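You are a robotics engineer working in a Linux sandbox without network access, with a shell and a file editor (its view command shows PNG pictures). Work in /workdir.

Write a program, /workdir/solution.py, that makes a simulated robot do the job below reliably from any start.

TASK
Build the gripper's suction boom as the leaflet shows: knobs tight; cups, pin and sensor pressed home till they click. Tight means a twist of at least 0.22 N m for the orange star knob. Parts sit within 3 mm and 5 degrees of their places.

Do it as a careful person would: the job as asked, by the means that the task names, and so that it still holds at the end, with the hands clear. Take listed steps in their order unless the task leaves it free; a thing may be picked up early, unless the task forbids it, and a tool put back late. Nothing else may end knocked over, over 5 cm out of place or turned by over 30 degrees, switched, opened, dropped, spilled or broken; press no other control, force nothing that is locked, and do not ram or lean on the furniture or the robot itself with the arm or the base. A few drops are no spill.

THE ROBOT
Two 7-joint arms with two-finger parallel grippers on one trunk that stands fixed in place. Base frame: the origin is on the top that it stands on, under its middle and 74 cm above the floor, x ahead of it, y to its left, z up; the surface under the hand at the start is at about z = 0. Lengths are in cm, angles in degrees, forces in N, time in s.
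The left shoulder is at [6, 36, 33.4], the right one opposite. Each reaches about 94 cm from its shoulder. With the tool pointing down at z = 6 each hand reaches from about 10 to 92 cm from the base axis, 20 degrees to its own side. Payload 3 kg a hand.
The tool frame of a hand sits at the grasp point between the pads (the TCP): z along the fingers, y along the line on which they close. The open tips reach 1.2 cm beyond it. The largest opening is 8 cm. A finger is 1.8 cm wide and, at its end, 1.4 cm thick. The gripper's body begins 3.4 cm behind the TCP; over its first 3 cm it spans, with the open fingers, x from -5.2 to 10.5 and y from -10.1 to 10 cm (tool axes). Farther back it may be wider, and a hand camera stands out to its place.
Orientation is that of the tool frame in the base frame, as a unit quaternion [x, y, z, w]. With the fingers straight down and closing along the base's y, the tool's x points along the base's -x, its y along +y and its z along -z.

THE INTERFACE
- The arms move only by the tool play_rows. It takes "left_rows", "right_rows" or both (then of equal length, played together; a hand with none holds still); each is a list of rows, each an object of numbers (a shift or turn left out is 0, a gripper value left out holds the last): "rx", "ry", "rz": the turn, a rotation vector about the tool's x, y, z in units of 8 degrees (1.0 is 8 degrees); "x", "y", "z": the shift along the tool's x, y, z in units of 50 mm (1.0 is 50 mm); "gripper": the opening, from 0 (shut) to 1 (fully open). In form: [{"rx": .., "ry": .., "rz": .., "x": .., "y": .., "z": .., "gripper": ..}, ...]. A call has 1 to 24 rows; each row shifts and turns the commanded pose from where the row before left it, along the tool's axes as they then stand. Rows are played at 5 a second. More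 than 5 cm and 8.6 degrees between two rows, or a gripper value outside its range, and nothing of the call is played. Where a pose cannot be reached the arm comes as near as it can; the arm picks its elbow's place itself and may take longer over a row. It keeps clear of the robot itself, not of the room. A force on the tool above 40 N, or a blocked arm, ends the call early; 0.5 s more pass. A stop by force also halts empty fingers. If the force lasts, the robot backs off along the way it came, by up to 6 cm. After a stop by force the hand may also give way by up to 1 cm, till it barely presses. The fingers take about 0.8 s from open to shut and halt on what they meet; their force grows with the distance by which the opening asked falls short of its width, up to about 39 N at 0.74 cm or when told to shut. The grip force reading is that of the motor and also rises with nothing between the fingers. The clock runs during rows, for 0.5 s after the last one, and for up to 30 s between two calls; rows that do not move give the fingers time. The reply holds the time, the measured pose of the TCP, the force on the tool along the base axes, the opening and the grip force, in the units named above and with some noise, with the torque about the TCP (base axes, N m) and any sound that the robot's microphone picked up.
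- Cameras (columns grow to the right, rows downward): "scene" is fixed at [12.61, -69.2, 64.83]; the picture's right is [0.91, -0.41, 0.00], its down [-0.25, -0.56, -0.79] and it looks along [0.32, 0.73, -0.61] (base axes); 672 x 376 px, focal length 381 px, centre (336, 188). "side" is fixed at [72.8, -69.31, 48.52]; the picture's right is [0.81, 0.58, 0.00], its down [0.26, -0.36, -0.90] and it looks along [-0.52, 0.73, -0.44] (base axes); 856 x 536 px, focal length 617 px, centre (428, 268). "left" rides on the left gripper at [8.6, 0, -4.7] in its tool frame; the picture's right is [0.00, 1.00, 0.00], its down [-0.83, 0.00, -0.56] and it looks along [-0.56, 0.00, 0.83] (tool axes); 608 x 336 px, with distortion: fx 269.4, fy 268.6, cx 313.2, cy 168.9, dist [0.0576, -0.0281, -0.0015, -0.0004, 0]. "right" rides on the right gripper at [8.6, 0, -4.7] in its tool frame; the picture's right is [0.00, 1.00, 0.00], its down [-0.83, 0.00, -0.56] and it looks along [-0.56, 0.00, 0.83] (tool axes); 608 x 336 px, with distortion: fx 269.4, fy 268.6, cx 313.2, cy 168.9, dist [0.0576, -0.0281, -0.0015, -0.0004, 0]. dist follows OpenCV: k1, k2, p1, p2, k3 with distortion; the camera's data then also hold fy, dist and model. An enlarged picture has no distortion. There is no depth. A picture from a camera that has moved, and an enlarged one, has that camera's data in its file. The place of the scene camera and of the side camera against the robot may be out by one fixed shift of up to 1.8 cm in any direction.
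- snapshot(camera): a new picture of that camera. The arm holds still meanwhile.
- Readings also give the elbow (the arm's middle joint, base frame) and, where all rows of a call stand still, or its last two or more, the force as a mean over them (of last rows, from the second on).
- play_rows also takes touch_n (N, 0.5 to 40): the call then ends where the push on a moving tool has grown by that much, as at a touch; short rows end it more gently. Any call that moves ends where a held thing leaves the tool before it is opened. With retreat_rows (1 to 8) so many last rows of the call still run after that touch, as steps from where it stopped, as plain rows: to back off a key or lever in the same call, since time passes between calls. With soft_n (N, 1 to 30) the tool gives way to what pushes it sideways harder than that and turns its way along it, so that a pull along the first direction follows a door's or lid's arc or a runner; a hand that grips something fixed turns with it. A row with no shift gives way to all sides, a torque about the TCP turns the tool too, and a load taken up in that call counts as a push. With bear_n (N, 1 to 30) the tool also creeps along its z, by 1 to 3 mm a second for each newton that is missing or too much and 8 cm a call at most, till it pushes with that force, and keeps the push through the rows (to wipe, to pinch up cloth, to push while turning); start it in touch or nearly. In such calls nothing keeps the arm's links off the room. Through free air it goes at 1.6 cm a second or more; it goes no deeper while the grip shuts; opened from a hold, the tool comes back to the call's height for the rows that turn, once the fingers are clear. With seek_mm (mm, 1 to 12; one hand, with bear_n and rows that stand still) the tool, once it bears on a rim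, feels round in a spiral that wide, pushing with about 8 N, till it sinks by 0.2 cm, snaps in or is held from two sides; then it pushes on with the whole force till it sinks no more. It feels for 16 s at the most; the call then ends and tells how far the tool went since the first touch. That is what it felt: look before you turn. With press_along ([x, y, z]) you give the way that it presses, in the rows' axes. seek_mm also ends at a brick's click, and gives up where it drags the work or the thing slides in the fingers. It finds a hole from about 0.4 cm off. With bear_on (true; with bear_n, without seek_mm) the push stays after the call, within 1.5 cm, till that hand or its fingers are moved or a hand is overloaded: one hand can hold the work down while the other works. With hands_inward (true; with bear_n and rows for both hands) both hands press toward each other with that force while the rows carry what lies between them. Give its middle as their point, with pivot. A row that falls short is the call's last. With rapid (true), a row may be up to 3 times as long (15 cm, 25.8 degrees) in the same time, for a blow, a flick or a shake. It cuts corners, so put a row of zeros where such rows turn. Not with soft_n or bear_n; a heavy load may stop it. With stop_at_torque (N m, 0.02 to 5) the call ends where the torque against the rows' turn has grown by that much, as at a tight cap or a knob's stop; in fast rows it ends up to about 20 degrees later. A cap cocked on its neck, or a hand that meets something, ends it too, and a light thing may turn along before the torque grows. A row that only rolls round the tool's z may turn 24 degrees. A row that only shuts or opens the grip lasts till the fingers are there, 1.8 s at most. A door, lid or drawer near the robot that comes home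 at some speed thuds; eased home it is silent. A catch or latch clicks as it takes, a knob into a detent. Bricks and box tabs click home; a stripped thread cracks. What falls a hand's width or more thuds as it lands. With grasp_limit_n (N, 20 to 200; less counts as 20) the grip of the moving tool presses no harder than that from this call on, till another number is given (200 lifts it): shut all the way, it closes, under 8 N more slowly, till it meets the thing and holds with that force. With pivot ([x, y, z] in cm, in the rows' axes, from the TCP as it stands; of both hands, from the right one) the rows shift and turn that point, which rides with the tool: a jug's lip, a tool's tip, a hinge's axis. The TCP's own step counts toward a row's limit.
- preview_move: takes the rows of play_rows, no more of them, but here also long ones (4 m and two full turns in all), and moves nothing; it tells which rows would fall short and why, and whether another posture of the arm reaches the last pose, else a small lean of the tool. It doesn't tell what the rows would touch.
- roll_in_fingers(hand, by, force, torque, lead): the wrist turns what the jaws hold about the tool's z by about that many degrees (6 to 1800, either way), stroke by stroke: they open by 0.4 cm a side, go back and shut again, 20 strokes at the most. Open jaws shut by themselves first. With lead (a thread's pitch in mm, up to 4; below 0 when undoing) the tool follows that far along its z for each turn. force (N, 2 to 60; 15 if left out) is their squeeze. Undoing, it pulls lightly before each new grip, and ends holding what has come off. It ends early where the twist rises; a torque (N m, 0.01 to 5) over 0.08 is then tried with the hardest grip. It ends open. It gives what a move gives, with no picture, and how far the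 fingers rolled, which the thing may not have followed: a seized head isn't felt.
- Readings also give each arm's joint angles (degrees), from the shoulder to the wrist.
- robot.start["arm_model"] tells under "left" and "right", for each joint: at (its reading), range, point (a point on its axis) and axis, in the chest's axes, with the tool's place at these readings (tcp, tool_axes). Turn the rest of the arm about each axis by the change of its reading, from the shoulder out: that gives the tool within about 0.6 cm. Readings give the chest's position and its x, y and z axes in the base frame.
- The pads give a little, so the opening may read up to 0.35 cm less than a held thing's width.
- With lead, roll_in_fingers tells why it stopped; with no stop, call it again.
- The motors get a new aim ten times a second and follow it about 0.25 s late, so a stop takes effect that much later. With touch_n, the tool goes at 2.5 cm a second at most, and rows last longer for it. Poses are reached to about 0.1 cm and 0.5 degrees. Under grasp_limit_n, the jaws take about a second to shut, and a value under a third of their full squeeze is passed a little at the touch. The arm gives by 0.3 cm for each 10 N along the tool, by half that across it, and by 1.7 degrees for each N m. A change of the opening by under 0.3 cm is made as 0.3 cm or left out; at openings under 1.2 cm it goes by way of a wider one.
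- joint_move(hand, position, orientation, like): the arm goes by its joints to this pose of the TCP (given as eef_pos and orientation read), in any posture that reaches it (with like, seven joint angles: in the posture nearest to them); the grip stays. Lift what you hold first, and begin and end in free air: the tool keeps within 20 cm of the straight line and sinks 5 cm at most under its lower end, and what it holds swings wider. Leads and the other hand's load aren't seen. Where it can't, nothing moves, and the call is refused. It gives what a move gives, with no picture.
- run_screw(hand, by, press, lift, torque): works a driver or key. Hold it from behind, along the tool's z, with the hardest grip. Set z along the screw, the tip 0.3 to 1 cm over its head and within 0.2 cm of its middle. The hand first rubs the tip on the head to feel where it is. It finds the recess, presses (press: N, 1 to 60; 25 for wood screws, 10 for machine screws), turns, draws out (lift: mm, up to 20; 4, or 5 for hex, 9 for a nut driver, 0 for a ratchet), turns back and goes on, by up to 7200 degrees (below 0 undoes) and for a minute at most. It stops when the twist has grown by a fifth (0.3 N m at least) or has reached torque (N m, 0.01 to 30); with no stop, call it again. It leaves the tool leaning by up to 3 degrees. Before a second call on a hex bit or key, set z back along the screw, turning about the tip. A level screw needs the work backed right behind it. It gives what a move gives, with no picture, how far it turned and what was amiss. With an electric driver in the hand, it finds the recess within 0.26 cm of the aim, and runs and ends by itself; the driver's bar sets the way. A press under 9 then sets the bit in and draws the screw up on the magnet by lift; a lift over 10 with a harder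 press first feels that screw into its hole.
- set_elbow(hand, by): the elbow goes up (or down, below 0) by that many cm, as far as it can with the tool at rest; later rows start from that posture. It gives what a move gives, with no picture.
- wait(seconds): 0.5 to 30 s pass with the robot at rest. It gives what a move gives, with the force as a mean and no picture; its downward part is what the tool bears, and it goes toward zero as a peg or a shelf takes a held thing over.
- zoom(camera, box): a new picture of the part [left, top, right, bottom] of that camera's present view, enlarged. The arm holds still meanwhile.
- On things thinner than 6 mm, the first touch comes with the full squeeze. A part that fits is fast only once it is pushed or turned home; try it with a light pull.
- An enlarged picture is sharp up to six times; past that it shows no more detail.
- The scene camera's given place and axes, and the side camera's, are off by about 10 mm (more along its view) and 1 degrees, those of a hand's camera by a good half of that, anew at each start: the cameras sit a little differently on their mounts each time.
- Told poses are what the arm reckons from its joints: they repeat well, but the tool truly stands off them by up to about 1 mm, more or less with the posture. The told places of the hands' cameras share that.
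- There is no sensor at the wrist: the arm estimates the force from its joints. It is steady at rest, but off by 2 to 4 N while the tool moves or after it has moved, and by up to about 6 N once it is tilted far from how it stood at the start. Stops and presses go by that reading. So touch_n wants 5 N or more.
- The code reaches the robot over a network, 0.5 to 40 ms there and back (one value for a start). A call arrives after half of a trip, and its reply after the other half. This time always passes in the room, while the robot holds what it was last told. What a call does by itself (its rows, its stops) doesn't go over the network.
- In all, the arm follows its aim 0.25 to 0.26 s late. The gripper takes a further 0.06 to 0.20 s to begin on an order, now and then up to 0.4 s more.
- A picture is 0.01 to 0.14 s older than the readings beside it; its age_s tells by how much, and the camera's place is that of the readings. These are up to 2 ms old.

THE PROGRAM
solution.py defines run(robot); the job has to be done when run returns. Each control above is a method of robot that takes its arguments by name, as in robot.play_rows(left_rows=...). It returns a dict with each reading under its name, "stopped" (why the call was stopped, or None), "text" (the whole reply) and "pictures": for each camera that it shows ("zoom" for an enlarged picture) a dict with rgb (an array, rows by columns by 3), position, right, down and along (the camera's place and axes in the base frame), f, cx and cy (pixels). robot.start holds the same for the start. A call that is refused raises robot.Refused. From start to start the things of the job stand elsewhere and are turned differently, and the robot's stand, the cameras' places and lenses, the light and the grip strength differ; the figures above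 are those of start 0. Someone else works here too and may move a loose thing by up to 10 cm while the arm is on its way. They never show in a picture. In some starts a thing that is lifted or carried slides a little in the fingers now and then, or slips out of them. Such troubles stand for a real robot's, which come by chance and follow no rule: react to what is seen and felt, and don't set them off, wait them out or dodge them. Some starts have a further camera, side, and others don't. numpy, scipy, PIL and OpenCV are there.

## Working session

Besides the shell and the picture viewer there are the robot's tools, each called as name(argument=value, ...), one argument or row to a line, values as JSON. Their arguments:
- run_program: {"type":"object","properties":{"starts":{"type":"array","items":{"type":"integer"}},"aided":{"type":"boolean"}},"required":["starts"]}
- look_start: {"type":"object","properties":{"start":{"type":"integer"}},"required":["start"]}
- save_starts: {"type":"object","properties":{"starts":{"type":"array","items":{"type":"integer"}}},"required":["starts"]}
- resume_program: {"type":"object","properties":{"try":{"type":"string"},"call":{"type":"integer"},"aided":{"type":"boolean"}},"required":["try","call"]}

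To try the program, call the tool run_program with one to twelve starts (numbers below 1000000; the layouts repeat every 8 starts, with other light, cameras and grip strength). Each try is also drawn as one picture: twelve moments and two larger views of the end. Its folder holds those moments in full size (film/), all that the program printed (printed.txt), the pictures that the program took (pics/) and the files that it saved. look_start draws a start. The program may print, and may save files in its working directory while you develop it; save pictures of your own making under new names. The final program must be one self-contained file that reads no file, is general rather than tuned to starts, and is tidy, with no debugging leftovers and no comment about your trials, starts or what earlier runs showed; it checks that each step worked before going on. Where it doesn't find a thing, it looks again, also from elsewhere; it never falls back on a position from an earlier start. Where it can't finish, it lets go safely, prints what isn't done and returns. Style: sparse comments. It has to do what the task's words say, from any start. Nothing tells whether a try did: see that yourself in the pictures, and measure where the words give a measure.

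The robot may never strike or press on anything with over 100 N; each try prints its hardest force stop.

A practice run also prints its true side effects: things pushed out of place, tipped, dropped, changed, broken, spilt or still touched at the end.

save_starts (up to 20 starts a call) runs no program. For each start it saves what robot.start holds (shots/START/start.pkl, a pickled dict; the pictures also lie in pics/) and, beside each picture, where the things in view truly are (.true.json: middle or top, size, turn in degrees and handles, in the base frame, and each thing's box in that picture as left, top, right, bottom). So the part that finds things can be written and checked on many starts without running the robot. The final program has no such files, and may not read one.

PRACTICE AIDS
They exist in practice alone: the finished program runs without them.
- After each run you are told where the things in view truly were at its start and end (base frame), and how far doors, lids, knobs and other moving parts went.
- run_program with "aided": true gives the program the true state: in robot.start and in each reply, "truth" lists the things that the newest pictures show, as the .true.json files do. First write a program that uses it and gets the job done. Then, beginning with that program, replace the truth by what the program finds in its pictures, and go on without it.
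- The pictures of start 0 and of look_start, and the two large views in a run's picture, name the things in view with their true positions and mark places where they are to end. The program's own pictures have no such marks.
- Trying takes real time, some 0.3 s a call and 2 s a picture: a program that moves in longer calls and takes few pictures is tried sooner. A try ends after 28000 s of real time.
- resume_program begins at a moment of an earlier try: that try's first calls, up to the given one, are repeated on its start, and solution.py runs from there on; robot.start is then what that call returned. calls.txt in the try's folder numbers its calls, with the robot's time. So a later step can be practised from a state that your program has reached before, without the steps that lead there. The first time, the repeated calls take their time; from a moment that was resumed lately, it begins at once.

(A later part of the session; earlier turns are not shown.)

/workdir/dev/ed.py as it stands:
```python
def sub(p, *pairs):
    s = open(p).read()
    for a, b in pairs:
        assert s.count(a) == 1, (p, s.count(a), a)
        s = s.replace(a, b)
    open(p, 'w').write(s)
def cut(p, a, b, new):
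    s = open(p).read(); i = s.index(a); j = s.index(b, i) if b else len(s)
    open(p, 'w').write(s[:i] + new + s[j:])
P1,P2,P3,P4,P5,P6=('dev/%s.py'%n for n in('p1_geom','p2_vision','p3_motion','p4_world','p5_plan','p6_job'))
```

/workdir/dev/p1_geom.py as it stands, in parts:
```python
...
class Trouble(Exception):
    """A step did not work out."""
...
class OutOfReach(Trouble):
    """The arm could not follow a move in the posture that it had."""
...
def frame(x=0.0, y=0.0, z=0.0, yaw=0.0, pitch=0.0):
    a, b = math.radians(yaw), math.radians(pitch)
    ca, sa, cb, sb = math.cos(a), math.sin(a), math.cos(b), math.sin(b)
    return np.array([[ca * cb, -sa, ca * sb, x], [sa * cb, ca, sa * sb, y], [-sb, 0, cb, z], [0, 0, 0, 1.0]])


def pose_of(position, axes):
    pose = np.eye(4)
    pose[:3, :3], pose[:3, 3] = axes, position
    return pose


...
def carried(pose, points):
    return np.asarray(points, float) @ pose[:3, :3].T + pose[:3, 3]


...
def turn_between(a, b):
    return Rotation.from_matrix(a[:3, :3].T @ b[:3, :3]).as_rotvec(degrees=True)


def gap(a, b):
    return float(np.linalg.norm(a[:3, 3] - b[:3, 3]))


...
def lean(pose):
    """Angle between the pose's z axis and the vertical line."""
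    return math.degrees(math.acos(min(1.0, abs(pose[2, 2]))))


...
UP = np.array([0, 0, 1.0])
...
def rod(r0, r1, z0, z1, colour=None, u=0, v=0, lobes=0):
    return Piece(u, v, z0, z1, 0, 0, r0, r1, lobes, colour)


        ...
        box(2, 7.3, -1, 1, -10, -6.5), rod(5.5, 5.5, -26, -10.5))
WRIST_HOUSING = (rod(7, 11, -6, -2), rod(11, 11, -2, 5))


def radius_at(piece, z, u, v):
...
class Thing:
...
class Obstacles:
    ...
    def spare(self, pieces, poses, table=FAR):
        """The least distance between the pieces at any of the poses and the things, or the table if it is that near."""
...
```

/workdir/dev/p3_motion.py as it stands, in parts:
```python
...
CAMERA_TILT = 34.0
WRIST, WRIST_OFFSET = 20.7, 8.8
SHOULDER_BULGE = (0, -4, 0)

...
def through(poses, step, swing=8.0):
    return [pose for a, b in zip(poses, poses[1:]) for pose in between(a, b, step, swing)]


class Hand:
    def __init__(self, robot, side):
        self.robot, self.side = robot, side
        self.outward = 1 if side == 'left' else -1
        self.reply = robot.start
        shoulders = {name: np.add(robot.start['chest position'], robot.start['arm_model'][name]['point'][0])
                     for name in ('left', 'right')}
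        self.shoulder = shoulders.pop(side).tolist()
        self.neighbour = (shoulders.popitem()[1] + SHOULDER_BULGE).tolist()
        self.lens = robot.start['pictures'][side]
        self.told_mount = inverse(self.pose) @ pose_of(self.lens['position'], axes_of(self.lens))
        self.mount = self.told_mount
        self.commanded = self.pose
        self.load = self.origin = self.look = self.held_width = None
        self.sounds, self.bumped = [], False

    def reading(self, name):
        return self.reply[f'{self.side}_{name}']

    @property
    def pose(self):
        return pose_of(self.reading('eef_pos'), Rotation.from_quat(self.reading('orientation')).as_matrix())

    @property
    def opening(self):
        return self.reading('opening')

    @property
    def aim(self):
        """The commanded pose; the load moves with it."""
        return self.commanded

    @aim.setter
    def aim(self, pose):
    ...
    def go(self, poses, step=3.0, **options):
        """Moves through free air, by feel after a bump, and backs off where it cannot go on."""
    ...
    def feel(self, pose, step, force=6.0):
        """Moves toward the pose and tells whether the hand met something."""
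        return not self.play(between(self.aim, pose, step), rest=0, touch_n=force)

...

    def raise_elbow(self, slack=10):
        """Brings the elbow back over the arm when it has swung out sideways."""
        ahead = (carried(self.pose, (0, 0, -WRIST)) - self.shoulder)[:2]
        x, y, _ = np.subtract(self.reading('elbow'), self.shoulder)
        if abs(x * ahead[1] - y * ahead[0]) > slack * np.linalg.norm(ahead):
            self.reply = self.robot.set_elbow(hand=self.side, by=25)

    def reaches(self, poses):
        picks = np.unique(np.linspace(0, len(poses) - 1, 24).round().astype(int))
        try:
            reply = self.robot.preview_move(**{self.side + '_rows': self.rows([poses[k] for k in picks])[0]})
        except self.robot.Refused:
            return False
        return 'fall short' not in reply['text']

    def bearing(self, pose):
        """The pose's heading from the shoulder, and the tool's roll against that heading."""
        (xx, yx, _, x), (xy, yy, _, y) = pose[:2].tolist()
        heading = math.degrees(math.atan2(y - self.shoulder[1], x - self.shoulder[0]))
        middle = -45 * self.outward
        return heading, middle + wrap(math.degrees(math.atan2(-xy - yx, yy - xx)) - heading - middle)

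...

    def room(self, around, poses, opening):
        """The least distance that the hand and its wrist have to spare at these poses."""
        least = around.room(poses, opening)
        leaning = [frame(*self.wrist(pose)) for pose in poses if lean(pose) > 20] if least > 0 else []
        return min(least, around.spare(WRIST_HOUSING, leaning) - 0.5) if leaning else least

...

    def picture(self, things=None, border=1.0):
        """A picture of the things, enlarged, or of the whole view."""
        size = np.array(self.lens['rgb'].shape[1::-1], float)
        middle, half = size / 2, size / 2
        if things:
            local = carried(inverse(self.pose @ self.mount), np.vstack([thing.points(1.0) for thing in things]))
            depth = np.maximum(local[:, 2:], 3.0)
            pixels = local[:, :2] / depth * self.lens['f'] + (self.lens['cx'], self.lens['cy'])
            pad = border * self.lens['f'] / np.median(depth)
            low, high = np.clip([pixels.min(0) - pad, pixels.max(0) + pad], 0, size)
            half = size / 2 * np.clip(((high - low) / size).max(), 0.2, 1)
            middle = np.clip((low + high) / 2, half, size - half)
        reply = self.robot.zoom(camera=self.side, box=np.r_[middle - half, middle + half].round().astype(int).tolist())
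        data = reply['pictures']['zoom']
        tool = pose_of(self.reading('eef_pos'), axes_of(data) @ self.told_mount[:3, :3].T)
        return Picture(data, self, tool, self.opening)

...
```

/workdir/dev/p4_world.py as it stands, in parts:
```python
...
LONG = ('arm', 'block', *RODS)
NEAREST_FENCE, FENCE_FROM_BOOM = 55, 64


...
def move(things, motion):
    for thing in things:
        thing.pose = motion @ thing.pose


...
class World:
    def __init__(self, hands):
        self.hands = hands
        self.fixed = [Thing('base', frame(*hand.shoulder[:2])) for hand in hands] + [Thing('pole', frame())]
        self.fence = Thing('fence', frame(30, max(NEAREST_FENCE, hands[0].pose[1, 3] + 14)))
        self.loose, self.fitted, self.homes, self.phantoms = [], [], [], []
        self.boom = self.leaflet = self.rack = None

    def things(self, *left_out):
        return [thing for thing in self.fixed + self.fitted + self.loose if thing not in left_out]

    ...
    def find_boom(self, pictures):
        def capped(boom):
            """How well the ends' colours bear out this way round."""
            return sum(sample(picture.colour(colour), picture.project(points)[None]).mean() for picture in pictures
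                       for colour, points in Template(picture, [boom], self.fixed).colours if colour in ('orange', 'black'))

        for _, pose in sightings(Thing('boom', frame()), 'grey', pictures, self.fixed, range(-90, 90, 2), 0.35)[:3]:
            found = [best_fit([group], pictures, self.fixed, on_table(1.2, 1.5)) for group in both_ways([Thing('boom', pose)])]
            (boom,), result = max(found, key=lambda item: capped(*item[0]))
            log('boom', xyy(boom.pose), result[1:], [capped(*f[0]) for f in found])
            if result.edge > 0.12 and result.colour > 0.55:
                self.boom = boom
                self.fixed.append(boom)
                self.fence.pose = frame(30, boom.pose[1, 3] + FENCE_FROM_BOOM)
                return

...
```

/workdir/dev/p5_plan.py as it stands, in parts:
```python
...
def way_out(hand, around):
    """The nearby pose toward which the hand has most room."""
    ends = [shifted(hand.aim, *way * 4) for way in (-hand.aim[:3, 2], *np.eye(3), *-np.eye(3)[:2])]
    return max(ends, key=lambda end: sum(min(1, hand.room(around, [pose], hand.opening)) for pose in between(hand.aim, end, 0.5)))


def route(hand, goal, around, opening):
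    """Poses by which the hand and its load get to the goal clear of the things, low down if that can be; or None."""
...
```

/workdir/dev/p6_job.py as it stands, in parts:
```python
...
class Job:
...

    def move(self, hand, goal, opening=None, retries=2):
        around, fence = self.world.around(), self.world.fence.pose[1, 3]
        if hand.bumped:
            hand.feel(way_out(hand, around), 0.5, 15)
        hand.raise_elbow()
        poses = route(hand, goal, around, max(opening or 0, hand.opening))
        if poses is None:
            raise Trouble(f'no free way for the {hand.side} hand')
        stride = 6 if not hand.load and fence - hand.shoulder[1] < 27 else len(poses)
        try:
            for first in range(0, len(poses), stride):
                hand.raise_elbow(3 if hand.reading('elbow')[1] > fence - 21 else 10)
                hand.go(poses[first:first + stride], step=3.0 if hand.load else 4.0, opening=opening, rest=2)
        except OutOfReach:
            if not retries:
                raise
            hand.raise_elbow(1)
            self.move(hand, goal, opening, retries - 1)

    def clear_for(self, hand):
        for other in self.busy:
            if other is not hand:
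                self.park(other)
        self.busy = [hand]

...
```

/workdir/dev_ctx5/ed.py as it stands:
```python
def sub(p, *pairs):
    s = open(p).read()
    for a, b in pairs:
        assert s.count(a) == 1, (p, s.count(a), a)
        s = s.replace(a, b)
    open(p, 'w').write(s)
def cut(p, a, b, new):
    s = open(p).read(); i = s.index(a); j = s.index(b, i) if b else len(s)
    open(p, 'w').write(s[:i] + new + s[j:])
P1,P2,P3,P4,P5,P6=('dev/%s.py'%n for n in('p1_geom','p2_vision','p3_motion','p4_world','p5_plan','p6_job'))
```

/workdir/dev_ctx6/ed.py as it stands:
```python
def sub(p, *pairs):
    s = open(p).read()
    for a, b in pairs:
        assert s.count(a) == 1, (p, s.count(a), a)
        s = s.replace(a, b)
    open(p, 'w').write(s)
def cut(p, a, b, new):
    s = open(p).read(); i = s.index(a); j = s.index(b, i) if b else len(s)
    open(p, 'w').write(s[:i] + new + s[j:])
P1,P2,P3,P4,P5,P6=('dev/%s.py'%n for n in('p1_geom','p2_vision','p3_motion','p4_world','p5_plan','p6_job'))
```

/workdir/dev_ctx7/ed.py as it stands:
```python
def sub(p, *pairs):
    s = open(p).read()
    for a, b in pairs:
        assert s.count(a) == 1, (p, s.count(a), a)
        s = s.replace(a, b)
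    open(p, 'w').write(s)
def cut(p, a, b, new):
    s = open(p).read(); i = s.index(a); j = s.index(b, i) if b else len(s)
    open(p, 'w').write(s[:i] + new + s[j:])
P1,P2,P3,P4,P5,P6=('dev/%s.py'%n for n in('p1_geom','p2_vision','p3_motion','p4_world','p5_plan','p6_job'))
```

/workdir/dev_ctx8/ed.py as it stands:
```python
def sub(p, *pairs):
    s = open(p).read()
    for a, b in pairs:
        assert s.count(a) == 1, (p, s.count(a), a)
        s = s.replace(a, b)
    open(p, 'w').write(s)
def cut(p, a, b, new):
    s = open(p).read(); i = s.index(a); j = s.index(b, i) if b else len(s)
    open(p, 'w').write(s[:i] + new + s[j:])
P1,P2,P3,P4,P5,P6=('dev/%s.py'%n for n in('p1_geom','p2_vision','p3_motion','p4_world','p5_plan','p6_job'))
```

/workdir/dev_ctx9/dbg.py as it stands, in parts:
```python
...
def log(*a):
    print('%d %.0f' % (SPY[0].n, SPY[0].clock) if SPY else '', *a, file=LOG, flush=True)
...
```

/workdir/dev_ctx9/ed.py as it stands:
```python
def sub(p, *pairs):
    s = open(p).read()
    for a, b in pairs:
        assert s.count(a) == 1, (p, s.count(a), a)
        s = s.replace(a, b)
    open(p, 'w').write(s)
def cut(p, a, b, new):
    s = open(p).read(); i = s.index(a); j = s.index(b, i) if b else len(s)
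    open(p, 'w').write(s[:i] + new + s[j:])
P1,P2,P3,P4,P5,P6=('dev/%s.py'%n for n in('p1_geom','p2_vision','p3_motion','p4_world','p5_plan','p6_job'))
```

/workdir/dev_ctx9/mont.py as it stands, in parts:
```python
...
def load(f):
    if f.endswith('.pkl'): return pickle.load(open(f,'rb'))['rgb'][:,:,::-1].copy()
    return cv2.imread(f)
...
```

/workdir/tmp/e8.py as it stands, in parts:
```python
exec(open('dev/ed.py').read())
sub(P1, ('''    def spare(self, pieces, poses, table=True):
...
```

```bash
cd /workdir; sed -n 361,700p dev/p6_job.py; cat dev/t25.py
```

```text
            self.doubt(part)
            hand.grip(wide(part.kind, grasp, True))
            hand.go([start], step=1.0)
            raise Trouble(f'the {part.kind} was not gripped')
        self.world.loose.remove(part)
        part.pose = swung(part.pose, grasp)
        hand.load, hand.held_width, hand.origin = part, hand.opening, plan._replace(seat=part.pose)
        if plan.way[2] < 0.5:
            hand.origin = plan._replace(seat=shifted(part.pose, *plan.way[:2] * APPROACH), way=UP)
        self.note_hold(plan)
        hand.go([shifted(hand.aim, *plan.way * 1.5)], step=0.3, rest=0)
        hand.go([shifted(hand.aim, *plan.way * (APPROACH - 1.5))], step=1.5)

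    def note_hold(self, plan):
        """Measures the gripped part before it is lifted, and notes how it looks in the fingers."""
        hand, part = plan.hand, plan.part
        picture = hand.picture([part], 1.5)
        spread = (0.3 if plan.grasp.skew else 0.05, 0.08, 0, 0, 0, yaw_spread(part, 1.5) * (part.kind not in RODS))
        result = fit([part], [picture], self.world.things(), spread, levelled(picture.tool))
        check_truth(part, picture)
        log('NOTE', part.kind, carried(result.motion, part.middle()) - part.middle(), np.round(result[1:], 2))
        if result.edge > 0.15:
            move([part], result.motion)
        check_truth(part, picture)
        part.pieces = SHAPES[part.kind]
        hand.look = marked(part, picture)
        part.pose = hand.aim @ inverse(picture.tool) @ part.pose

    def check_hold(self, plan):
        """Looks whether the part has slid in the fingers, and how far."""
        hand, part = plan.hand, plan.part
        if not hand.holds():
            raise Trouble(f'the {part.kind} has slipped out of the fingers')
        hold = inverse(hand.aim) @ part.pose
        picture = hand.picture([part.at(hand.pose @ hold)], 1.5)
        seen = hand.look.at(picture.tool @ hold)
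        pivot = levelled(picture.tool)
        still, *slides = (fit([seen], [picture], [], (0.2 * k, 0.03, 0.25 * k, 0.3 * k, 3 * k, 2 * k * (part.kind == 'arm')), pivot, 14)
                          for k in (0.15, 1, 2, 4))
        slid = max(slides, key=lambda slide: slide.edge)
        for r in (still, slid):
            change = inverse(pivot) @ r.motion @ pivot
            log('HOLD', part.kind, change[:3, 3], turn_between(np.eye(4), change), np.round(r[1:], 2))
        check_truth(seen, picture)
        if slid.edge > max(0.25, 1.25 * still.edge):
            log('SLID')
            check_truth(seen.at(slid.motion @ seen.pose), picture)
            part.pose = hand.aim @ inverse(picture.tool) @ slid.motion @ seen.pose

    def tool_for(self, hand, seat, height):
        """The tool pose that puts the load that high over the seat."""
        return shifted(seat, z=height) @ inverse(hand.load.pose) @ hand.aim

    def lower(self, hand, seat, height, step, force=6.0):
        """Lowers the load until it meets something, and gives its height over the seat."""
        hand.feel(self.tool_for(hand, seat, height), step, force)
        if not hand.holds():
            raise Trouble(f'the {hand.load.kind} has slipped out of the fingers')
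        return (hand.pose @ inverse(hand.aim) @ hand.load.pose)[2, 3] - seat[2, 3]

    def let_go(self, plan, way=UP):
        hand, part = plan.hand, plan.part
        hand.grip(wide(part.kind, plan.grasp))
        hand.load, part.pose = None, plan.seat
        hand.go([shifted(hand.aim, *way * 5)], step=1.2)

    def set_down(self, plan, way=UP):
        hand, part, made_up = plan.hand, plan.part, bool(plan.grasp.hold)
        self.travel(hand, self.tool_for(hand, shifted(plan.seat, *way * 3), 0))
        if not made_up:
            self.check_hold(plan)
        if self.lower(hand, shifted(plan.seat, *way * 0.8), 0, 0.5, 10) < 0.3:
            self.lower(hand, plan.seat, -0.1 if made_up else 0.05, 0.06)
        if made_up:
            self.doubts.append(nearest_rest(part.at(plan.seat))[2])
        else:
            self.world.loose.append(part)
        self.let_go(plan, -hand.aim[:3, 2] if made_up else way)

    def insert(self, plan, fasten=None):
        """Brings the part down onto its seat, feeling round for the way in; fasten(plan, height) tells whether it took."""
        hand, part, seat = plan.hand, plan.part, plan.seat
        clear, stop = ENTRY[part.kind]
        self.travel(hand, self.tool_for(hand, seat, HOVER[part.kind]))
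        for attempt in range(16):
            if attempt % 4 == 0:
                hand.go([self.tool_for(hand, seat, HOVER[part.kind])], step=1.0, rest=2)
                self.check_hold(plan)
            aim = shifted(seat, *carried(frame(yaw=137.5 * attempt), (0.07 * math.sqrt(attempt), 0, 0)))
            height = self.lower(hand, aim, clear + 0.6, 0.5, 10)
            hand.sounds.clear()
            if height < clear + 0.9:
                height = self.lower(hand, aim, stop - 0.7, 0.1)
            log('HEIGHT', part.kind, attempt, round(height, 2))
            if stop - 0.4 < height < clear + 0.3 and (fasten(plan, height) if fasten else height < stop + 0.4):
                return
            hand.go([shifted(hand.aim, z=max(0.5, clear + 0.6 - height))], step=0.3, rest=0)
        raise Trouble(f'the {part.kind} does not go onto its seat')

    @staticmethod
    def press_home(plan, height):
        """Pushes harder and harder until the part clicks, but only lightly while it may stand on a rim."""
        hand = plan.hand
        start = hand.aim
        for depth in np.arange(0.3, 3.2, 0.3):
            if 'snap' in hand.sounds or not hand.play(between(hand.aim, shifted(start, z=-depth), 0.1), rest=0):
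                break
            sunk = start[2, 3] - hand.pose[2, 3]
            if depth - sunk > (0.8 if height - sunk > 0.45 else 2.0) or height - sunk < -0.8:
                break
        hand.play(between(hand.aim, shifted(hand.pose, z=-0.1), 0.3))
        return hand.sounds[-1:] == ['snap']

    @staticmethod
    def start_thread(plan, height):
        """Gives the knob a first turn and tries it with a light pull."""
        hand = plan.hand
        axis = frame(*plan.part.pose[:3, 3])
        hand.play([axis @ frame(yaw=-FIRST_TURN * k / 4) @ inverse(axis) @ hand.aim for k in range(1, 5)])
        start, before = hand.aim, hand.pose[2, 3]
        hand.play(between(start, shifted(start, z=0.48), 0.12), rest=2)
        risen = hand.pose[2, 3] - before
        log('PULL', round(risen, 2))
        hand.play(between(hand.aim, start, 0.25))
        return risen < 0.17

    def screw_down(self, plan):
        """Turns the knob stroke by stroke until it twists the jaws apart, and tells whether it did."""
        hand, grasp = plan.hand, plan.grasp
        axis = frame(*(plan.part.pose + hand.pose - hand.aim)[:2, 3], plan.seat[2, 3] + ENTRY['knob'][1])
        hold = pose_of((0, 0, 0), plan.seat[:3, :3]) @ held_at(grasp)
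        hand.load = None

        def swing(start, end, lead):
            yaws = np.linspace(start, end, max(1, math.ceil(abs(end - start) / 8)) + 1)[1:]
            return [axis @ frame(z=-FEED * (turned + lead * (yaw - start)), yaw=-yaw) @ hold for yaw in yaws]

        def turn_to(mark, lead):
            """Gives the angle that the hand got to."""
            if hand.play(swing(at, mark, lead), rest=1 - lead):
                return mark
            mishaps.append(mark)
            return mark + wrap(-heading_of(hand.pose @ inverse(hold)) - mark)

        turned, at, mishaps = 0, FIRST_TURN, []
        square = (FIRST_TURN + grasp.spin) % 60
        while turned < THREAD + 800 and len(mishaps) < 12:
            hand.grip(wide('knob', grasp))
            at = turn_to(square, 0)
            if at != square:
                continue
            hand.grip(0, grasp_limit_n=24)
            snug = hand.opening
            if snug < 2.6:
                raise Trouble('the knob has come off its stud')
            if snug > 3.1:
                mishaps.append(square)
                square = (square + (-1) ** len(mishaps) * np.interp(snug, (3.0, 3.18, 3.32, 3.4), (0, 10, 20, 30))) % 60
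                log('ASKANCE', snug, square)
                continue
            late = turned + grasp.stroke > THREAD - 400
            for mark in np.linspace(square, grasp.stroke, math.ceil((grasp.stroke - square) / 30) + 1 if late else 2)[1:]:
                reached = turn_to(mark, 1)
                turned, at = turned + reached - at, reached
                if late and hand.opening > snug + 0.15:
                    log('TIGHT', turned, hand.opening - snug)
                    return True
                if at != mark:
                    break
            log('STROKE', turned, snug, hand.opening)
            square = at % 60
        return False

    def confirm(self, plan):
        """Looks whether the part has stayed on its seat."""
        part = plan.part
        picture = plan.hand.picture([part])
        guesses = variants(part)[:2 if part.kind == 'knob' else 1]
        (found,), result = best_fit(guesses, [picture], self.world.things(part), (0.15, 0.15, 0.15, 0, 0, 10 * (part.kind == 'knob')))
        log('CONFIRM', part.kind, found.middle() - part.middle(), np.round(result[1:], 2))
        check_truth(part, picture)
        if not convincing(part.kind, result, 0.75):
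            self.examine(plan.hand, part)

    def mount(self, plan, step):
        kind = plan.part.kind
        self.take(plan)
        self.insert(plan, {'knob': self.start_thread, **dict.fromkeys(('cup', *RODS), self.press_home)}.get(kind))
        try:
            if kind == 'knob' and not self.screw_down(plan):
                self.remarks.append(f'Not done: the knob on stud {step.stud} was not felt to come tight')
            self.mounted[step] = plan.part
            self.world.fitted.append(plan.part)
        finally:
            self.let_go(plan)
        self.confirm(plan)

    def relocate(self, plan, planner):
        plan = self.approach(plan, lambda: planner().indirect([plan.hand]))
        if plan.grasp.use == 'drag':
            self.drag(plan)
        else:
            self.take(plan)
            self.set_down(plan)

    def brooms(self, part):
        """Sweeps with the fingers and with the pin or else the sensor, each with the plans for taking that."""
        world = self.world
        yield zip(sweeps(self.hands, world, part), repeat(None))
        rods = [thing for thing in world.loose + world.fitted if thing.kind in RODS and upright(thing) and thing is not part]
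        for rod, tilt in product(sorted(rods, key=lambda rod: rod.kind)[:1], (0, -24, 24, 35, -45)):
            choice = [grasp._replace(z=HANDLES[rod.kind][-1][2]) for grasp in grasps(rod.kind) if grasp.tilt == tilt]

            def taking(hand, rod=rod, choice=choice):
                return (plan._replace(seat=rod.pose) for plan in plans([hand], rod, world.around(rod), anywhere, choice))

            hands = [hand for hand in self.hands if next(taking(hand), None)]
            if hands:
                yield zip(sweeps(hands, world, part, rod, choice[0]), repeat(taking))

    def sweep(self, part):
        """Pushes a part that no grip gets at into the open."""
        for sweep, taking in islice(heapq.merge(*self.brooms(part), key=lambda pair: bool(pair[1]) - pair[0].gain), 40):
            hand, (outer, start, end) = sweep.hand, sweep.poses
            self.clear_for(hand)
            if hand.reaches([*hand.arc(hand.aim, outer), start, end]) and (not taking or (plan := self.first_reachable(taking(hand)))):
                break
        else:
            self.doubt(part)
            raise Stuck(f'no hand can get at the {part.kind}')
        log('SWEEP', part.kind, hand.side, sweep.grasp and sweep.grasp.tilt, round(sweep.gain, 1), part.middle(), '->', part.at(sweep.outcome).middle(), 'lean', lean(start), start[:3, 3], end[:3, 3])
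        if taking:
            if plan.part in self.world.fitted:
                self.mounted = {step: thing for step, thing in self.mounted.items() if thing is not plan.part}
                self.world.fitted.remove(plan.part)
                self.world.loose.append(plan.part)
            self.take(self.approach(plan, lambda: taking(hand)))
        self.travel(hand, outer, None if taking else SHUT)
        self.doubt(part)
        if not hand.feel(start, 0.5, 8):
            if not hand.feel(end, 0.4, 8):
                part.pose = sweep.outcome
            hand.go([start], step=1.0)
        hand.go([outer], step=1.0)

    def unload(self):
        """Puts what a hand still holds back where it was taken from."""
        for hand in self.hands:
            if hand.load:
                hand.play([hand.aim], rest=2)
                part, origin = hand.load, hand.origin
                if not hand.holds():
                    hand.load = None
                elif upright(part.at(origin.seat)) and origin.seat[2, 3] > 0.3:
                    self.insert(origin)
                    self.doubts.append(part)
                    self.let_go(origin)
                else:
                    self.set_down(origin, origin.way)
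                    if part in self.world.loose:
                        self.doubt(part)

    # the whole job

    def open_steps(self):
        return [step for step in STEPS if self.mounted.get(step) not in self.world.fitted]

    def tidy(self):
        """Stands up a fallen part, or moves one that is in the way or would be shut in; tells whether there was one."""
        world = self.world
        coming = [Thing(step.kind, self.seat(step)) for step in self.open_steps() if step.kind in SYMMETRY]
        for part in sorted((thing for thing in world.loose if self.tidied[thing] < 2), key=self.tidied.__getitem__):
            self.tidied[part] += 1
            saddle = part.kind in ('arm', 'block')
            seat = next((self.seat(step) for step in self.open_steps() if step.kind == part.kind and saddle),
                        shifted(self.seat(SADDLES[3]), z=6))

            def planner():
                later = [thing for thing in world.things(part) if thing in world.fitted or thing.kind not in ('arm', 'block')]
                return Planner(self.hands, world, part, seat, None if saddle else Obstacles([*later, *coming, world.fence]))

            fallen = not upright(part) and part.kind not in RODS
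            on_boom = part.points()[:, 2].min() > 3 and not self.step_at(part)
            at_risk = part.kind in ('knob', 'spring') and any(thing.kind != 'knob' for thing in coming)
            if fallen or on_boom or at_risk and next(planner().direct(self.hands), NO_PLAN).cost > 4:
                plan = self.first_reachable(planner().indirect(self.hands))
                if plan:
                    self.relocate(plan, planner)
                else:
                    self.sweep(part)
                return True
            self.tidied[part] = 2
        return False

    def work_on(self, step, detours):
        """Mounts a part for the step, or else gets one into a better place; tells which it did."""
        parts = [thing for thing in self.world.loose if thing.kind == step.kind]
        parts = [part for part in parts if self.step_at(part) == step] or parts
        plan = self.first_reachable(self.offers(parts, self.seat(step), detours))
        if not plan:
            self.sweep(parts[0])
            return False

        def planner():
            return Planner(self.hands, self.world, plan.part, self.seat(step))

        if plan.final:
            self.measure(plan.hand, step)
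            self.mount(self.approach(plan, lambda: planner().direct([plan.hand])), step)
        else:
            self.relocate(plan, planner)
        return plan.final

    def build(self):
        self.survey()
        effort, detours = Counter(), Counter()
        while self.open_steps():
            step = self.open_steps()[0]
            effort[step] += 1
            if effort[step] > 45:
                raise Trouble(f'the {step.kind} could not be brought to stud {step.stud}')
            try:
                self.unload()
                if self.doubts or self.lacking():
                    self.search()
                    effort[step] += 15 * self.stuck()
                elif not self.tidy():
                    detours[step] += not self.work_on(step, detours[step])
                    self.failed.clear()
            except (Trouble, self.refused) as trouble:
                log('TROUBLE', trouble)
                effort[step] += 5 * isinstance(trouble, Stuck)
                self.measured = None

    def finish(self):
        self.unload()
        for hand in self.hands:
            self.park(hand)
import pickle
exec(open('dev/p1_geom.py').read()); exec(open('dev/p3_motion.py').read())
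np.set_printoptions(precision=1,suppress=True,linewidth=170)
M,chest,D=pickle.load(open('runs/036_start1/ik.pkl','rb')); M=M['left']
def fk(q):
    T=frame(*chest); P=[];A=[]
    for p,a,d in zip(M['point'],M['axis'],q-np.array(M['at'])):
        P.append(carried(T,p)); A.append(T[:3,:3]@a)
        T=T@frame(*p)@twist(np.r_[0,0,0,np.multiply(a,d)])@frame(*-np.array(p))
    return T@pose_of(M['tcp'],np.array(M['tool_axes']).T),np.array(P),np.array(A)
def step(q,pose,W,rest=None,k=0,n=2):
    for i in range(n):
        T,P,A=fk(q); J=np.vstack([np.cross(A,T[:3,3]-P).T/100,A.T])
        e=np.r_[(pose[:3,3]-T[:3,3])/100,T[:3,:3]@np.radians(turn_between(T,pose))]
        Jp=W[:,None]*J.T@np.linalg.inv(J*W@J.T+1e-5*np.eye(6))
        dq=np.degrees(Jp@e)
        if k and i==0: dq+=(np.eye(7)-Jp@J)@(k*(rest-q))
        q=q+dq
    return q
R=[d for d in D if d[0]=='rows' and d[-1]]
if __name__=='__main__':
    print(len(R),'fk err',np.max([gap(fk(d[5])[0],d[6]) for d in R]),np.max([np.linalg.norm(fk(d[5])[1][3]-d[7]) for d in R]))
    for d in D:
        if d[0]=='still': print('still',d[1],d[2]-d[1])
    E=[]
    for d in R:
        q=d[1]
        for p in d[3]: q=step(q,p,np.ones(7))
        E.append((np.linalg.norm(fk(q)[1][3]-d[7]),len(d[3]),*(d[5]-d[1])[[0,2,4]],*(d[5]-q)[[0,2,4]],*d[1]))
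    E=np.array(E); print(np.percentile(E[:,0],[50,80,90,97,100])); print(E[np.argsort(-E[:,0])[:14]])
```

```bash
cd /workdir; cp -r dev dev_ctx10; cat > /tmp/e1.py <<'EOF'
exec(open('dev/ed.py').read())
sub(P3,
("""WRIST, WRIST_OFFSET = 20.7, 8.8
""","""WRIST, WRIST_OFFSET, UPPER_ARM, FOREARM = 20.7, 8.8, 32.7, 39.3
"""),
("""        shoulders = {name: np.add(robot.start['chest position'], robot.start['arm_model'][name]['point'][0])
                     for name in ('left', 'right')}
""","""        self.model = {name: np.array(robot.start['arm_model'][side][name], float)
                      for name in ('at', 'range', 'point', 'axis', 'tcp', 'tool_axes')}
        self.chest = frame(*robot.start['chest position'])
        shoulders = {name: carried(self.chest, robot.start['arm_model'][name]['point'][0]) for name in ('left', 'right')}
"""),
("""        self.sounds, self.bumped = [], False
""","""        self.sounds, self.bumped, self.elbow_limit = [], False, math.inf
"""),
("""    @property
    def aim(self):
""","""    @property
    def joints(self):
        return np.array(self.reading('joint angles'), float)

    @property
    def aim(self):
"""))
cut(P3,"    def raise_elbow(","    def reaches(",'''    def linkage(self, joints):
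        """The tool's pose at these joint angles, a point on each joint's axis, and how each joint moves the tool."""
        model, pose, points, axes = self.model, self.chest, [], []
        turns = Rotation.from_rotvec(model['axis'] * (joints - model['at'])[:, None], degrees=True).as_matrix()
        for point, axis, turn in zip(model['point'], model['axis'], turns):
            points.append(carried(pose, point))
            axes.append(pose[:3, :3] @ axis)
            pose = pose @ pose_of(point - turn @ point, turn)
        tool = pose @ pose_of(model['tcp'], model['tool_axes'].T)
        return tool, np.array(points), np.c_[np.cross(axes, tool[:3, 3] - points) / 100, axes].T

    def posture(self, joints, pose):
        """The joint angles that the arm comes to on going to the pose, which it does by the least turns."""
        for _ in range(3):
            tool, _, effect = self.linkage(joints)
            error = np.r_[(pose - tool)[:3, 3] / 100, tool[:3, :3] @ np.radians(turn_between(tool, pose))]
            change = effect.T @ np.linalg.solve(effect @ effect.T + 1e-5 * np.eye(6), error)
            joints = np.clip(joints + np.degrees(change), *self.model['range'].T)
        return joints

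    def elbow_clear(self, joints, poses, slack=13):
        """For how many of the poses the elbow would keep off the fence and within slack of the arm's upright plane."""
        for count, pose in enumerate(poses):
            joints = self.posture(joints, pose)
            shoulder, elbow, wrist = self.linkage(joints)[1][[0, 3, 4]]
            across = np.cross(UP, wrist - shoulder)
            if elbow[1] > self.elbow_limit or abs((elbow - shoulder) @ across) > slack * np.linalg.norm(across):
                return count
        return len(poses)

    def swing_elbow(self, poses):
        """Swings the elbow, with the tool at rest, to where it best stays clear on the way through the poses."""
        start = self.posture(self.joints, self.aim)
        limit, ways = max(self.elbow_limit, self.reading('elbow')[1] + 0.5), [[start]]
        for sign in (-1, 1):
            way, direction = [start], sign * np.linalg.svd(self.linkage(start)[2])[2][-1]
            for _ in range(16):
                idle = np.linalg.svd(self.linkage(way[-1])[2])[2][-1]
                direction = idle * np.sign(idle @ direction)
                joints = self.posture(way[-1] + 12 * direction, self.aim)
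                tool, points, _ = self.linkage(joints)
                if gap(tool, self.aim) > 0.02 or points[3, 1] > limit or abs(joints[2]) > max(50, abs(start[2])):
                    break
                way = [*way, joints]
                ways.append(way)
        way = max(ways, key=lambda way: self.elbow_clear(way[-1], poses) - abs(way[-1][2]) / 8 - len(way) / 4)
        with suppress(self.robot.Refused):
            for joints in way[1:]:
                self.reply = self.robot.joint_move(hand=self.side, position=self.aim[:3, 3].tolist(), like=joints.tolist(),
                                                   orientation=Rotation.from_matrix(self.aim[:3, :3]).as_quat().tolist())
                if self.reply['stopped']:
                    self.aim, self.bumped = self.pose, True
                    raise Trouble(f'the {self.side} elbow was stopped')
        log('SWING', len(way) - 1, start, way[-1], self.joints - way[-1], self.pose[:3, 3] - self.aim[:3, 3])

    def journey(self, poses, opening):
        """Moves through the poses, and swings the elbow back on the way where it would stray."""
        step = 3.0 if self.load else 4.0
        poses = through([self.aim, *poses], step)
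        while poses:
            if self.elbow_clear(self.joints, poses) < len(poses):
                self.swing_elbow(poses)
            count = self.elbow_clear(self.joints, poses) or self.elbow_clear(self.joints, poses[:4], 25)
            if not count:
                raise OutOfReach(f'the {self.side} elbow has no room')
            self.go(poses[:count], 4.5, opening=opening, rest=2)
            poses = poses[count:]

''')
cut(P3,"    def room(self, around","    def picture(",'''    def forearm(self, wrist):
        """The frame at the wrist whose z points to the elbow, as that stands over the arm."""
        x, y, z = (a - b for a, b in zip(wrist, self.shoulder))
        span = math.hypot(x, y, z)
        bend = math.acos(min(1.0, (FOREARM ** 2 + span ** 2 - UPPER_ARM ** 2) / (2 * FOREARM * span)))
        return frame(*wrist, math.degrees(math.atan2(y, x)), math.degrees(bend - math.asin(z / span)) - 90)

    def room(self, around, poses, opening):
        """The least distance that the hand, its wrist and the forearm have to spare at these poses."""
        least = around.room(poses, opening)
        if least > 0:
            wrists = [self.wrist(pose) for pose in poses if lean(pose) > 20 or math.dist(pose[:3, 3], self.shoulder) > 58]
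            if wrists:
                least = min(least, around.spare(WRIST_HOUSING, [frame(*wrist) for wrist in wrists]) - 0.5)
            if far := [self.forearm(wrist) for wrist in wrists if wrist[0] > 45 and wrist[2] < 36]:
                least = min(least, around.spare(FOREARM_TUBE, far) - 0.5)
        return least

    def strain(self, pose):
        """How awkward the pose is for the arm; infinite where it is out of the question."""
        heading, roll = self.bearing(pose)
        wrist = self.wrist(pose)
        span = math.dist(wrist, self.shoulder)
        roll = abs(roll + 45 * self.outward)
        apart = math.dist(wrist, self.neighbour)
        if not 16.5 < span < 71 or roll > 160 or abs(heading) > 110 or apart < 18.5:
            return math.inf
        if self.outward > 0 and wrist[1] + FOREARM * self.forearm(wrist)[1, 2] > self.elbow_limit:
            return math.inf
        return (max(0, 23 - span) * 0.6 + max(0, span - 58) * 0.15 + max(0, roll - 115) * 0.06 + roll * 0.002
                + max(0, -heading * self.outward - 70) * 0.1 + max(0, 23 - apart) * 0.8 + max(0, 15 - wrist[2]) * 0.5)

''')
sub(P1,("""WRIST_HOUSING = (rod(7, 11, -6, -2), rod(11, 11, -2, 5))
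""","""WRIST_HOUSING = (rod(7, 11, -6, -2), rod(11, 11, -2, 5))
FOREARM_TUBE = (rod(7.5, 7.5, 0, 30),)
"""))
sub(P4,("""NEAREST_FENCE, FENCE_FROM_BOOM = 55, 64
""","""NEAREST_FENCE, FENCE_FROM_BOOM, ELBOW_RADIUS = 55, 64, 11
"""),
("""        self.fence = Thing('fence', frame(30, max(NEAREST_FENCE, hands[0].pose[1, 3] + 14)))
""","""        self.set_fence(max(NEAREST_FENCE, hands[0].pose[1, 3] + 14))
"""),
("""    def things(self, *left_out):
""","""    def set_fence(self, y):
        self.fence = Thing('fence', frame(30, y))
        self.hands[0].elbow_limit = y - ELBOW_RADIUS

    def things(self, *left_out):
"""),
("self.fence.pose = frame(30, boom.pose[1, 3] + FENCE_FROM_BOOM)","self.set_fence(boom.pose[1, 3] + FENCE_FROM_BOOM)"))
cut(P6,"    def move(self, hand","    def clear_for(",'''    def move(self, hand, goal, opening=None, retries=2):
        around = self.world.around()
        if hand.bumped:
            hand.feel(way_out(hand, around), 0.5, 15)
        if not hand.elbow_clear(hand.joints, [hand.aim], 10):
            hand.swing_elbow([])
        poses = route(hand, goal, around, max(opening or 0, hand.opening))
        if poses is None:
            raise Trouble(f'no free way for the {hand.side} hand')
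        try:
            hand.journey(poses, opening)
        except OutOfReach:
            if not retries:
                raise
            hand.swing_elbow([])
            self.move(hand, goal, opening, retries - 1)

''')
EOF
python /tmp/e1.py; python - <<'EOF'
import pickle
M,chest,D=pickle.load(open('/workdir/runs/036_start1/ik.pkl','rb'))
print(M['left']); print(chest)
import glob
for f in sorted(glob.glob('/workdir/shots/*/start.pkl'))[:24]:
    s=pickle.load(open(f,'rb')); print(f.split('/')[-2], s['chest position'], s['chest axes'], s['left_eef_pos'], s['left_elbow'], s['right_eef_pos'])
EOF
grep -n "BLOCK\|blocked" runs/035_start*/log.txt | head -30 | cut -c1-260
```

```text
{'at': [-19.15, -22.86, -0.08, 142.73, -0.03, 60.14, -19.2], 'range': [[-164.0, 164.0], [-99.0, 99.0], [-164.0, 164.0], [6.0, 174.0], [-164.0, 164.0], [-33.0, 179.0], [-209.0, 119.0]], 'point': [[6.0, 36.0, 0.0], [6.0, 36.0, 0.0], [-5.59, 31.97, 29.12], [1.58, 34.48, 32.33], [36.91, 46.79, 20.35], [36.91, 46.79, 20.35], [45.21, 49.68, 9.65]], 'axis': [[0.0, 0.0, -1.0], [-0.3281, 0.9447, 0.0], [0.3669, 0.1274, -0.9215], [-0.3293, 0.9442, -0.0005], [-0.8189, -0.2853, 0.4981], [-0.329, 0.9443, -0.0001], [0.0002, 0.0001, 1.0]], 'slides': [False, False, False, False, False, False, False], 'tcp': [45.21, 49.68, -0.35], 'tool_axes': [[-1.0, -0.0001, 0.0002], [-0.0001, 1.0, -0.0001], [-0.0002, -0.0001, -1.0]]}
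[0.0, -0.0, 33.39]
0 [-0.0, 0.01, 33.41] [[1.0, 0.0, 0.0], [0.0, 1.0, 0.0], [0.0, 0.0, 1.0]] [45.28, 26.29, 37.46] [-1.09, 36.3, 65.29] [61.86, -22.97, 35.53]
1 [0.0, -0.0, 33.39] [[1.0, 0.0, 0.0], [0.0, 1.0, 0.0], [0.0, 0.0, 1.0]] [45.22, 49.69, 33.05] [1.6, 34.5, 65.7] [51.39, 6.08, 36.4]
10 [0.0, -0.01, 33.4] [[1.0, 0.0, 0.0], [0.0, 1.0, 0.0], [0.0, 0.0, 1.0]] [51.47, 24.86, 30.74] [7.31, 34.92, 65.98] [58.09, -22.01, 35.0]
11 [0.02, -0.01, 33.39] [[1.0, -0.0002, 0.0], [0.0002, 1.0, 0.0], [0.0, 0.0, 1.0]] [46.46, 38.49, 37.52] [-0.91, 35.29, 65.3] [48.37, 3.85, 36.53]
12 [0.01, 0.01, 33.41] [[1.0, 0.0, 0.0], [0.0, 1.0, 0.0], [0.0, 0.0, 1.0]] [53.27, 40.61, 29.42] [8.69, 36.19, 65.91] [66.72, -13.44, 28.1]
13 [0.0, -0.01, 33.39] [[1.0, 0.0, 0.0], [0.0, 1.0, 0.0], [0.0, 0.0, 1.0]] [55.62, 6.37, 33.1] [15.71, 30.61, 64.1] [55.55, -34.61, 37.43]
14 [0.02, -0.01, 33.4] [[1.0, 0.0, 0.0], [0.0, 1.0, 0.0], [0.0, 0.0, 1.0]] [58.36, 13.22, 33.5] [15.62, 31.99, 64.41] [54.53, -34.91, 31.46]
15 [-0.01, 0.0, 33.39] [[1.0, 0.0, 0.0], [0.0, 1.0, 0.0], [0.0, 0.0, 1.0]] [62.67, 28.5, 28.08] [18.02, 34.58, 63.79] [59.91, -18.22, 28.95]
2 [-0.01, 0.0, 33.41] [[1.0, -0.0002, 0.0], [0.0002, 1.0, 0.0], [0.0, 0.0, 1.0]] [51.94, 20.89, 27.53] [10.11, 34.31, 65.8] [53.84, -16.52, 29.94]
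3 [-0.0, -0.01, 33.39] [[1.0, 0.0, 0.0], [0.0, 1.0, 0.0], [0.0, 0.0, 1.0]] [45.38, 49.53, 35.26] [0.99, 34.4, 65.6] [59.53, 2.4, 30.31]
4 [0.0, -0.02, 33.38] [[1.0, 0.0, 0.0], [0.0, 1.0, 0.0], [0.0, 0.0, 1.0]] [49.41, 26.42, 32.67] [4.21, 35.1, 65.99] [66.26, -20.77, 35.39]
5 [0.01, 0.02, 33.4] [[1.0, 0.0, 0.0], [0.0, 1.0, 0.0], [0.0, 0.0, 1.0]] [50.12, 11.13, 35.44] [8.99, 33.7, 65.79] [58.68, -36.61, 33.58]
6 [0.0, 0.01, 33.4] [[1.0, 0.0, 0.0], [0.0, 1.0, 0.0], [0.0, 0.0, 1.0]] [60.86, 17.8, 33.7] [16.5, 32.8, 64.19] [56.06, -30.62, 28.31]
7 [0.0, 0.0, 33.38] [[1.0, -0.0002, 0.0], [0.0002, 1.0, 0.0], [0.0, 0.0, 1.0]] [49.63, 24.2, 34.51] [4.4, 35.1, 66.0] [54.01, -22.54, 31.01]
8 [0.01, 0.02, 33.4] [[1.0, -0.0002, 0.0], [0.0002, 1.0, 0.0], [0.0, 0.0, 1.0]] [50.1, 28.57, 29.29] [5.9, 35.41, 66.1] [56.23, -20.56, 31.13]
9 [0.01, -0.0, 33.38] [[1.0, 0.0, 0.0], [0.0, 1.0, 0.0], [0.0, 0.0, 1.0]] [40.68, 56.98, 30.8] [1.81, 33.5, 65.71] [54.04, 7.09, 33.25]
runs/035_start1/log.txt:2377:2287 3400    r 13 {'touch_n': 8} [66.23, 0.76, 7.62] yaw 178 lean 9 F [1.8, -2.0, -0.4] Tz -0.12 op 2.76 0.0 E [ 35 -27  46] sw -24 stopped in row 4 (right hand): the arm was blocked (forearm on something outside) {'the right forea
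runs/035_start1/log.txt:2416:2578 3502    l 24  [69.24, 48.15, 9.9] yaw 62 lean 3 F [-1.7, 0.3, -0.4] Tz 0.15 op 0.24 0.3 E [32 35 54] sw -16 stopped in row 22 (left hand): the arm was blocked (forearm on something outside) {'the left forearm leant on somethin
runs/035_start1/log.txt:2418:2579 3504 TROUBLE the left hand was stopped: stopped in row 22 (left hand): the arm was blocked (forearm on something outside); the commanded pose is now the measured one
runs/035_start1/log.txt:2523:2671 3683    l 14  [71.57, 45.45, 10.38] yaw -136 lean 3 F [-1.8, 0.4, -0.9] Tz 0.1 op 1.72 33.4 E [30 48 52] sw 24 stopped in row 13 (left hand): the arm was blocked (forearm on something outside) {'the left forearm leant on somet
runs/035_start1/log.txt:2525:2672 3685 TROUBLE the left hand was stopped: stopped in row 13 (left hand): the arm was blocked (forearm on something outside); the commanded pose is now the measured one
runs/035_start1/log.txt:3495:3599 4803    l 21  [72.24, 46.66, 9.97] yaw 52 lean 1 F [-1.4, -0.1, -1.1] Tz 0.21 op 0.22 0.1 E [31 42 53] sw 6 stopped in row 18 (left hand): the arm was blocked (forearm on something outside) {'the left forearm leant on somethin
runs/035_start1/log.txt:3497:3600 4805 TROUBLE the left hand was stopped: stopped in row 18 (left hand): the arm was blocked (forearm on something outside); the commanded pose is now the measured one
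runs/035_start1/log.txt:3525:3625 4884    l 16 {'touch_n': 8} [67.34, 39.89, 7.61] yaw 26 lean 10 F [-1.4, 1.1, -2.4] Tz 0.27 op 1.7 33.3 E [31 19 47] sw -49 stopped in row 13 (left hand): the arm was blocked {'the left wrist leant on something, up to 13 N': '
runs/035_start5/log.txt:379:377 528    l 14  [45.04, 18.12, 44.78] yaw -2 lean 2 F [-0.6, -0.5, 0.2] Tz 0.09 op 2.59 0.1 E [ 8 49 63] sw 26 stopped in row 10 (left hand): the arm was blocked (forearm on something outside) {'the left forearm leant on something,
runs/035_start5/log.txt:381:378 530 TROUBLE the left hand was stopped: stopped in row 10 (left hand): the arm was blocked (forearm on something outside); the commanded pose is now the measured one
runs/035_start5/log.txt:383:381 547    l 14 {'touch_n': 15} [45.54, 19.24, 47.56] yaw -0 lean 0 F [-0.8, -0.7, -0.4] Tz -0.06 op 2.59 0.0 E [ 9 50 63] sw 29 stopped in row 8 (left hand): the arm was blocked (forearm on something outside) {'the left forearm lea
runs/035_start5/log.txt:385:382 550 TROUBLE the left hand was stopped: stopped in row 8 (left hand): the arm was blocked (forearm on something outside); the commanded pose is now the measured one
runs/035_start5/log.txt:388:386 567    l 14 {'touch_n': 15} [45.5, 19.3, 49.91] yaw -0 lean 0 F [-1.0, 0.1, 0.3] Tz -0.27 op 2.59 0.1 E [ 9 50 63] sw 30 stopped in row 9 (left hand): the arm was blocked (forearm on something outside) {'the left forearm leant o
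runs/035_start5/log.txt:390:387 570 TROUBLE the left hand was stopped: stopped in row 9 (left hand): the arm was blocked (forearm on something outside); the commanded pose is now the measured one
runs/035_start5/log.txt:393:391 588    l 14 {'touch_n': 15} [45.35, 19.65, 52.34] yaw 0 lean 0 F [-0.3, -0.3, -0.4] Tz -0.02 op 2.59 0.0 E [10 50 63] sw 31 stopped in row 8 (left hand): the arm was blocked (forearm on something outside) {'the left forearm lean
runs/035_start5/log.txt:395:392 590 TROUBLE the left hand was stopped: stopped in row 8 (left hand): the arm was blocked (forearm on something outside); the commanded pose is now the measured one
runs/035_start5/log.txt:398:396 608    l 14 {'touch_n': 15} [45.07, 20.48, 54.91] yaw -0 lean 0 F [-0.1, -0.3, 0.5] Tz 0.02 op 2.59 0.0 E [10 50 63] sw 33 stopped in row 8 (left hand): the arm was blocked (forearm on something outside) {'the left forearm leant
runs/035_start5/log.txt:400:397 611 TROUBLE the left hand was stopped: stopped in row 8 (left hand): the arm was blocked (forearm on something outside); the commanded pose is now the measured one
runs/035_start5/log.txt:402:400 628    l 14 {'touch_n': 15} [44.97, 21.3, 57.21] yaw -0 lean 0 F [-0.2, 0.0, -0.2] Tz 0.01 op 2.59 0.0 E [10 50 63] sw 35 stopped in row 9 (left hand): the arm was blocked (forearm on something outside) {'the left forearm leant 
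runs/035_start5/log.txt:404:401 630 TROUBLE the left hand was stopped: stopped in row 9 (left hand): the arm was blocked (forearm on something outside); the commanded pose is now the measured one
runs/035_start5/log.txt:406:404 648    l 14 {'touch_n': 15} [44.74, 22.24, 59.46] yaw 0 lean 0 F [-0.5, -0.2, -0.3] Tz -0.17 op 2.59 0.1 E [10 50 63] sw 36 stopped in row 9 (left hand): the arm was blocked (forearm on something outside) {'the left forearm lean
runs/035_start5/log.txt:408:405 651 TROUBLE the left hand was stopped: stopped in row 9 (left hand): the arm was blocked (forearm on something outside); the commanded pose is now the measured one
runs/035_start5/log.txt:410:408 669    l 14 {'touch_n': 15} [44.29, 23.21, 61.42] yaw -0 lean 0 F [-0.8, -1.2, 0.8] Tz 0.03 op 2.59 0.1 E [11 50 63] sw 38 stopped in row 9 (left hand): the arm was blocked (forearm on something outside) {'the left forearm leant
runs/035_start5/log.txt:412:409 671 TROUBLE the left hand was stopped: stopped in row 9 (left hand): the arm was blocked (forearm on something outside); the commanded pose is now the measured one
runs/035_start5/log.txt:414:412 688    l 14 {'touch_n': 15} [43.93, 24.4, 63.3] yaw -0 lean 0 F [-1.3, -1.0, 0.7] Tz -0.11 op 2.59 0.0 E [11 50 63] sw 40 stopped in row 8 (left hand): the arm was blocked (forearm on something outside) {'the left forearm leant 
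runs/035_start5/log.txt:416:413 692 TROUBLE the left hand was stopped: stopped in row 8 (left hand): the arm was blocked (forearm on something outside); the commanded pose is now the measured one
runs/035_start5/log.txt:418:416 709    l 14 {'touch_n': 15} [43.46, 25.39, 64.95] yaw 0 lean 0 F [-1.3, 0.1, 0.6] Tz -0.19 op 2.59 0.1 E [11 50 62] sw 42 stopped in row 9 (left hand): the arm was blocked (forearm on something outside) {'the left forearm leant 
runs/035_start5/log.txt:420:417 711 TROUBLE the left hand was stopped: stopped in row 9 (left hand): the arm was blocked (forearm on something outside); the commanded pose is now the measured one
runs/035_start5/log.txt:424:423 732    l 12  [37.15, 34.95, 70.66] yaw -0 lean 2 F [0.1, -0.2, 0.5] Tz -0.1 op 2.59 0.0 E [ 3 48 64] sw 33 stopped in row 7 (left hand): the arm was blocked (forearm on something outside) {'the left forearm leant on something, u
runs/035_start5/log.txt:426:424 734 TROUBLE the left hand was stopped: stopped in row 7 (left hand): the arm was blocked (forearm on something outside); the commanded pose is now the measured one
```

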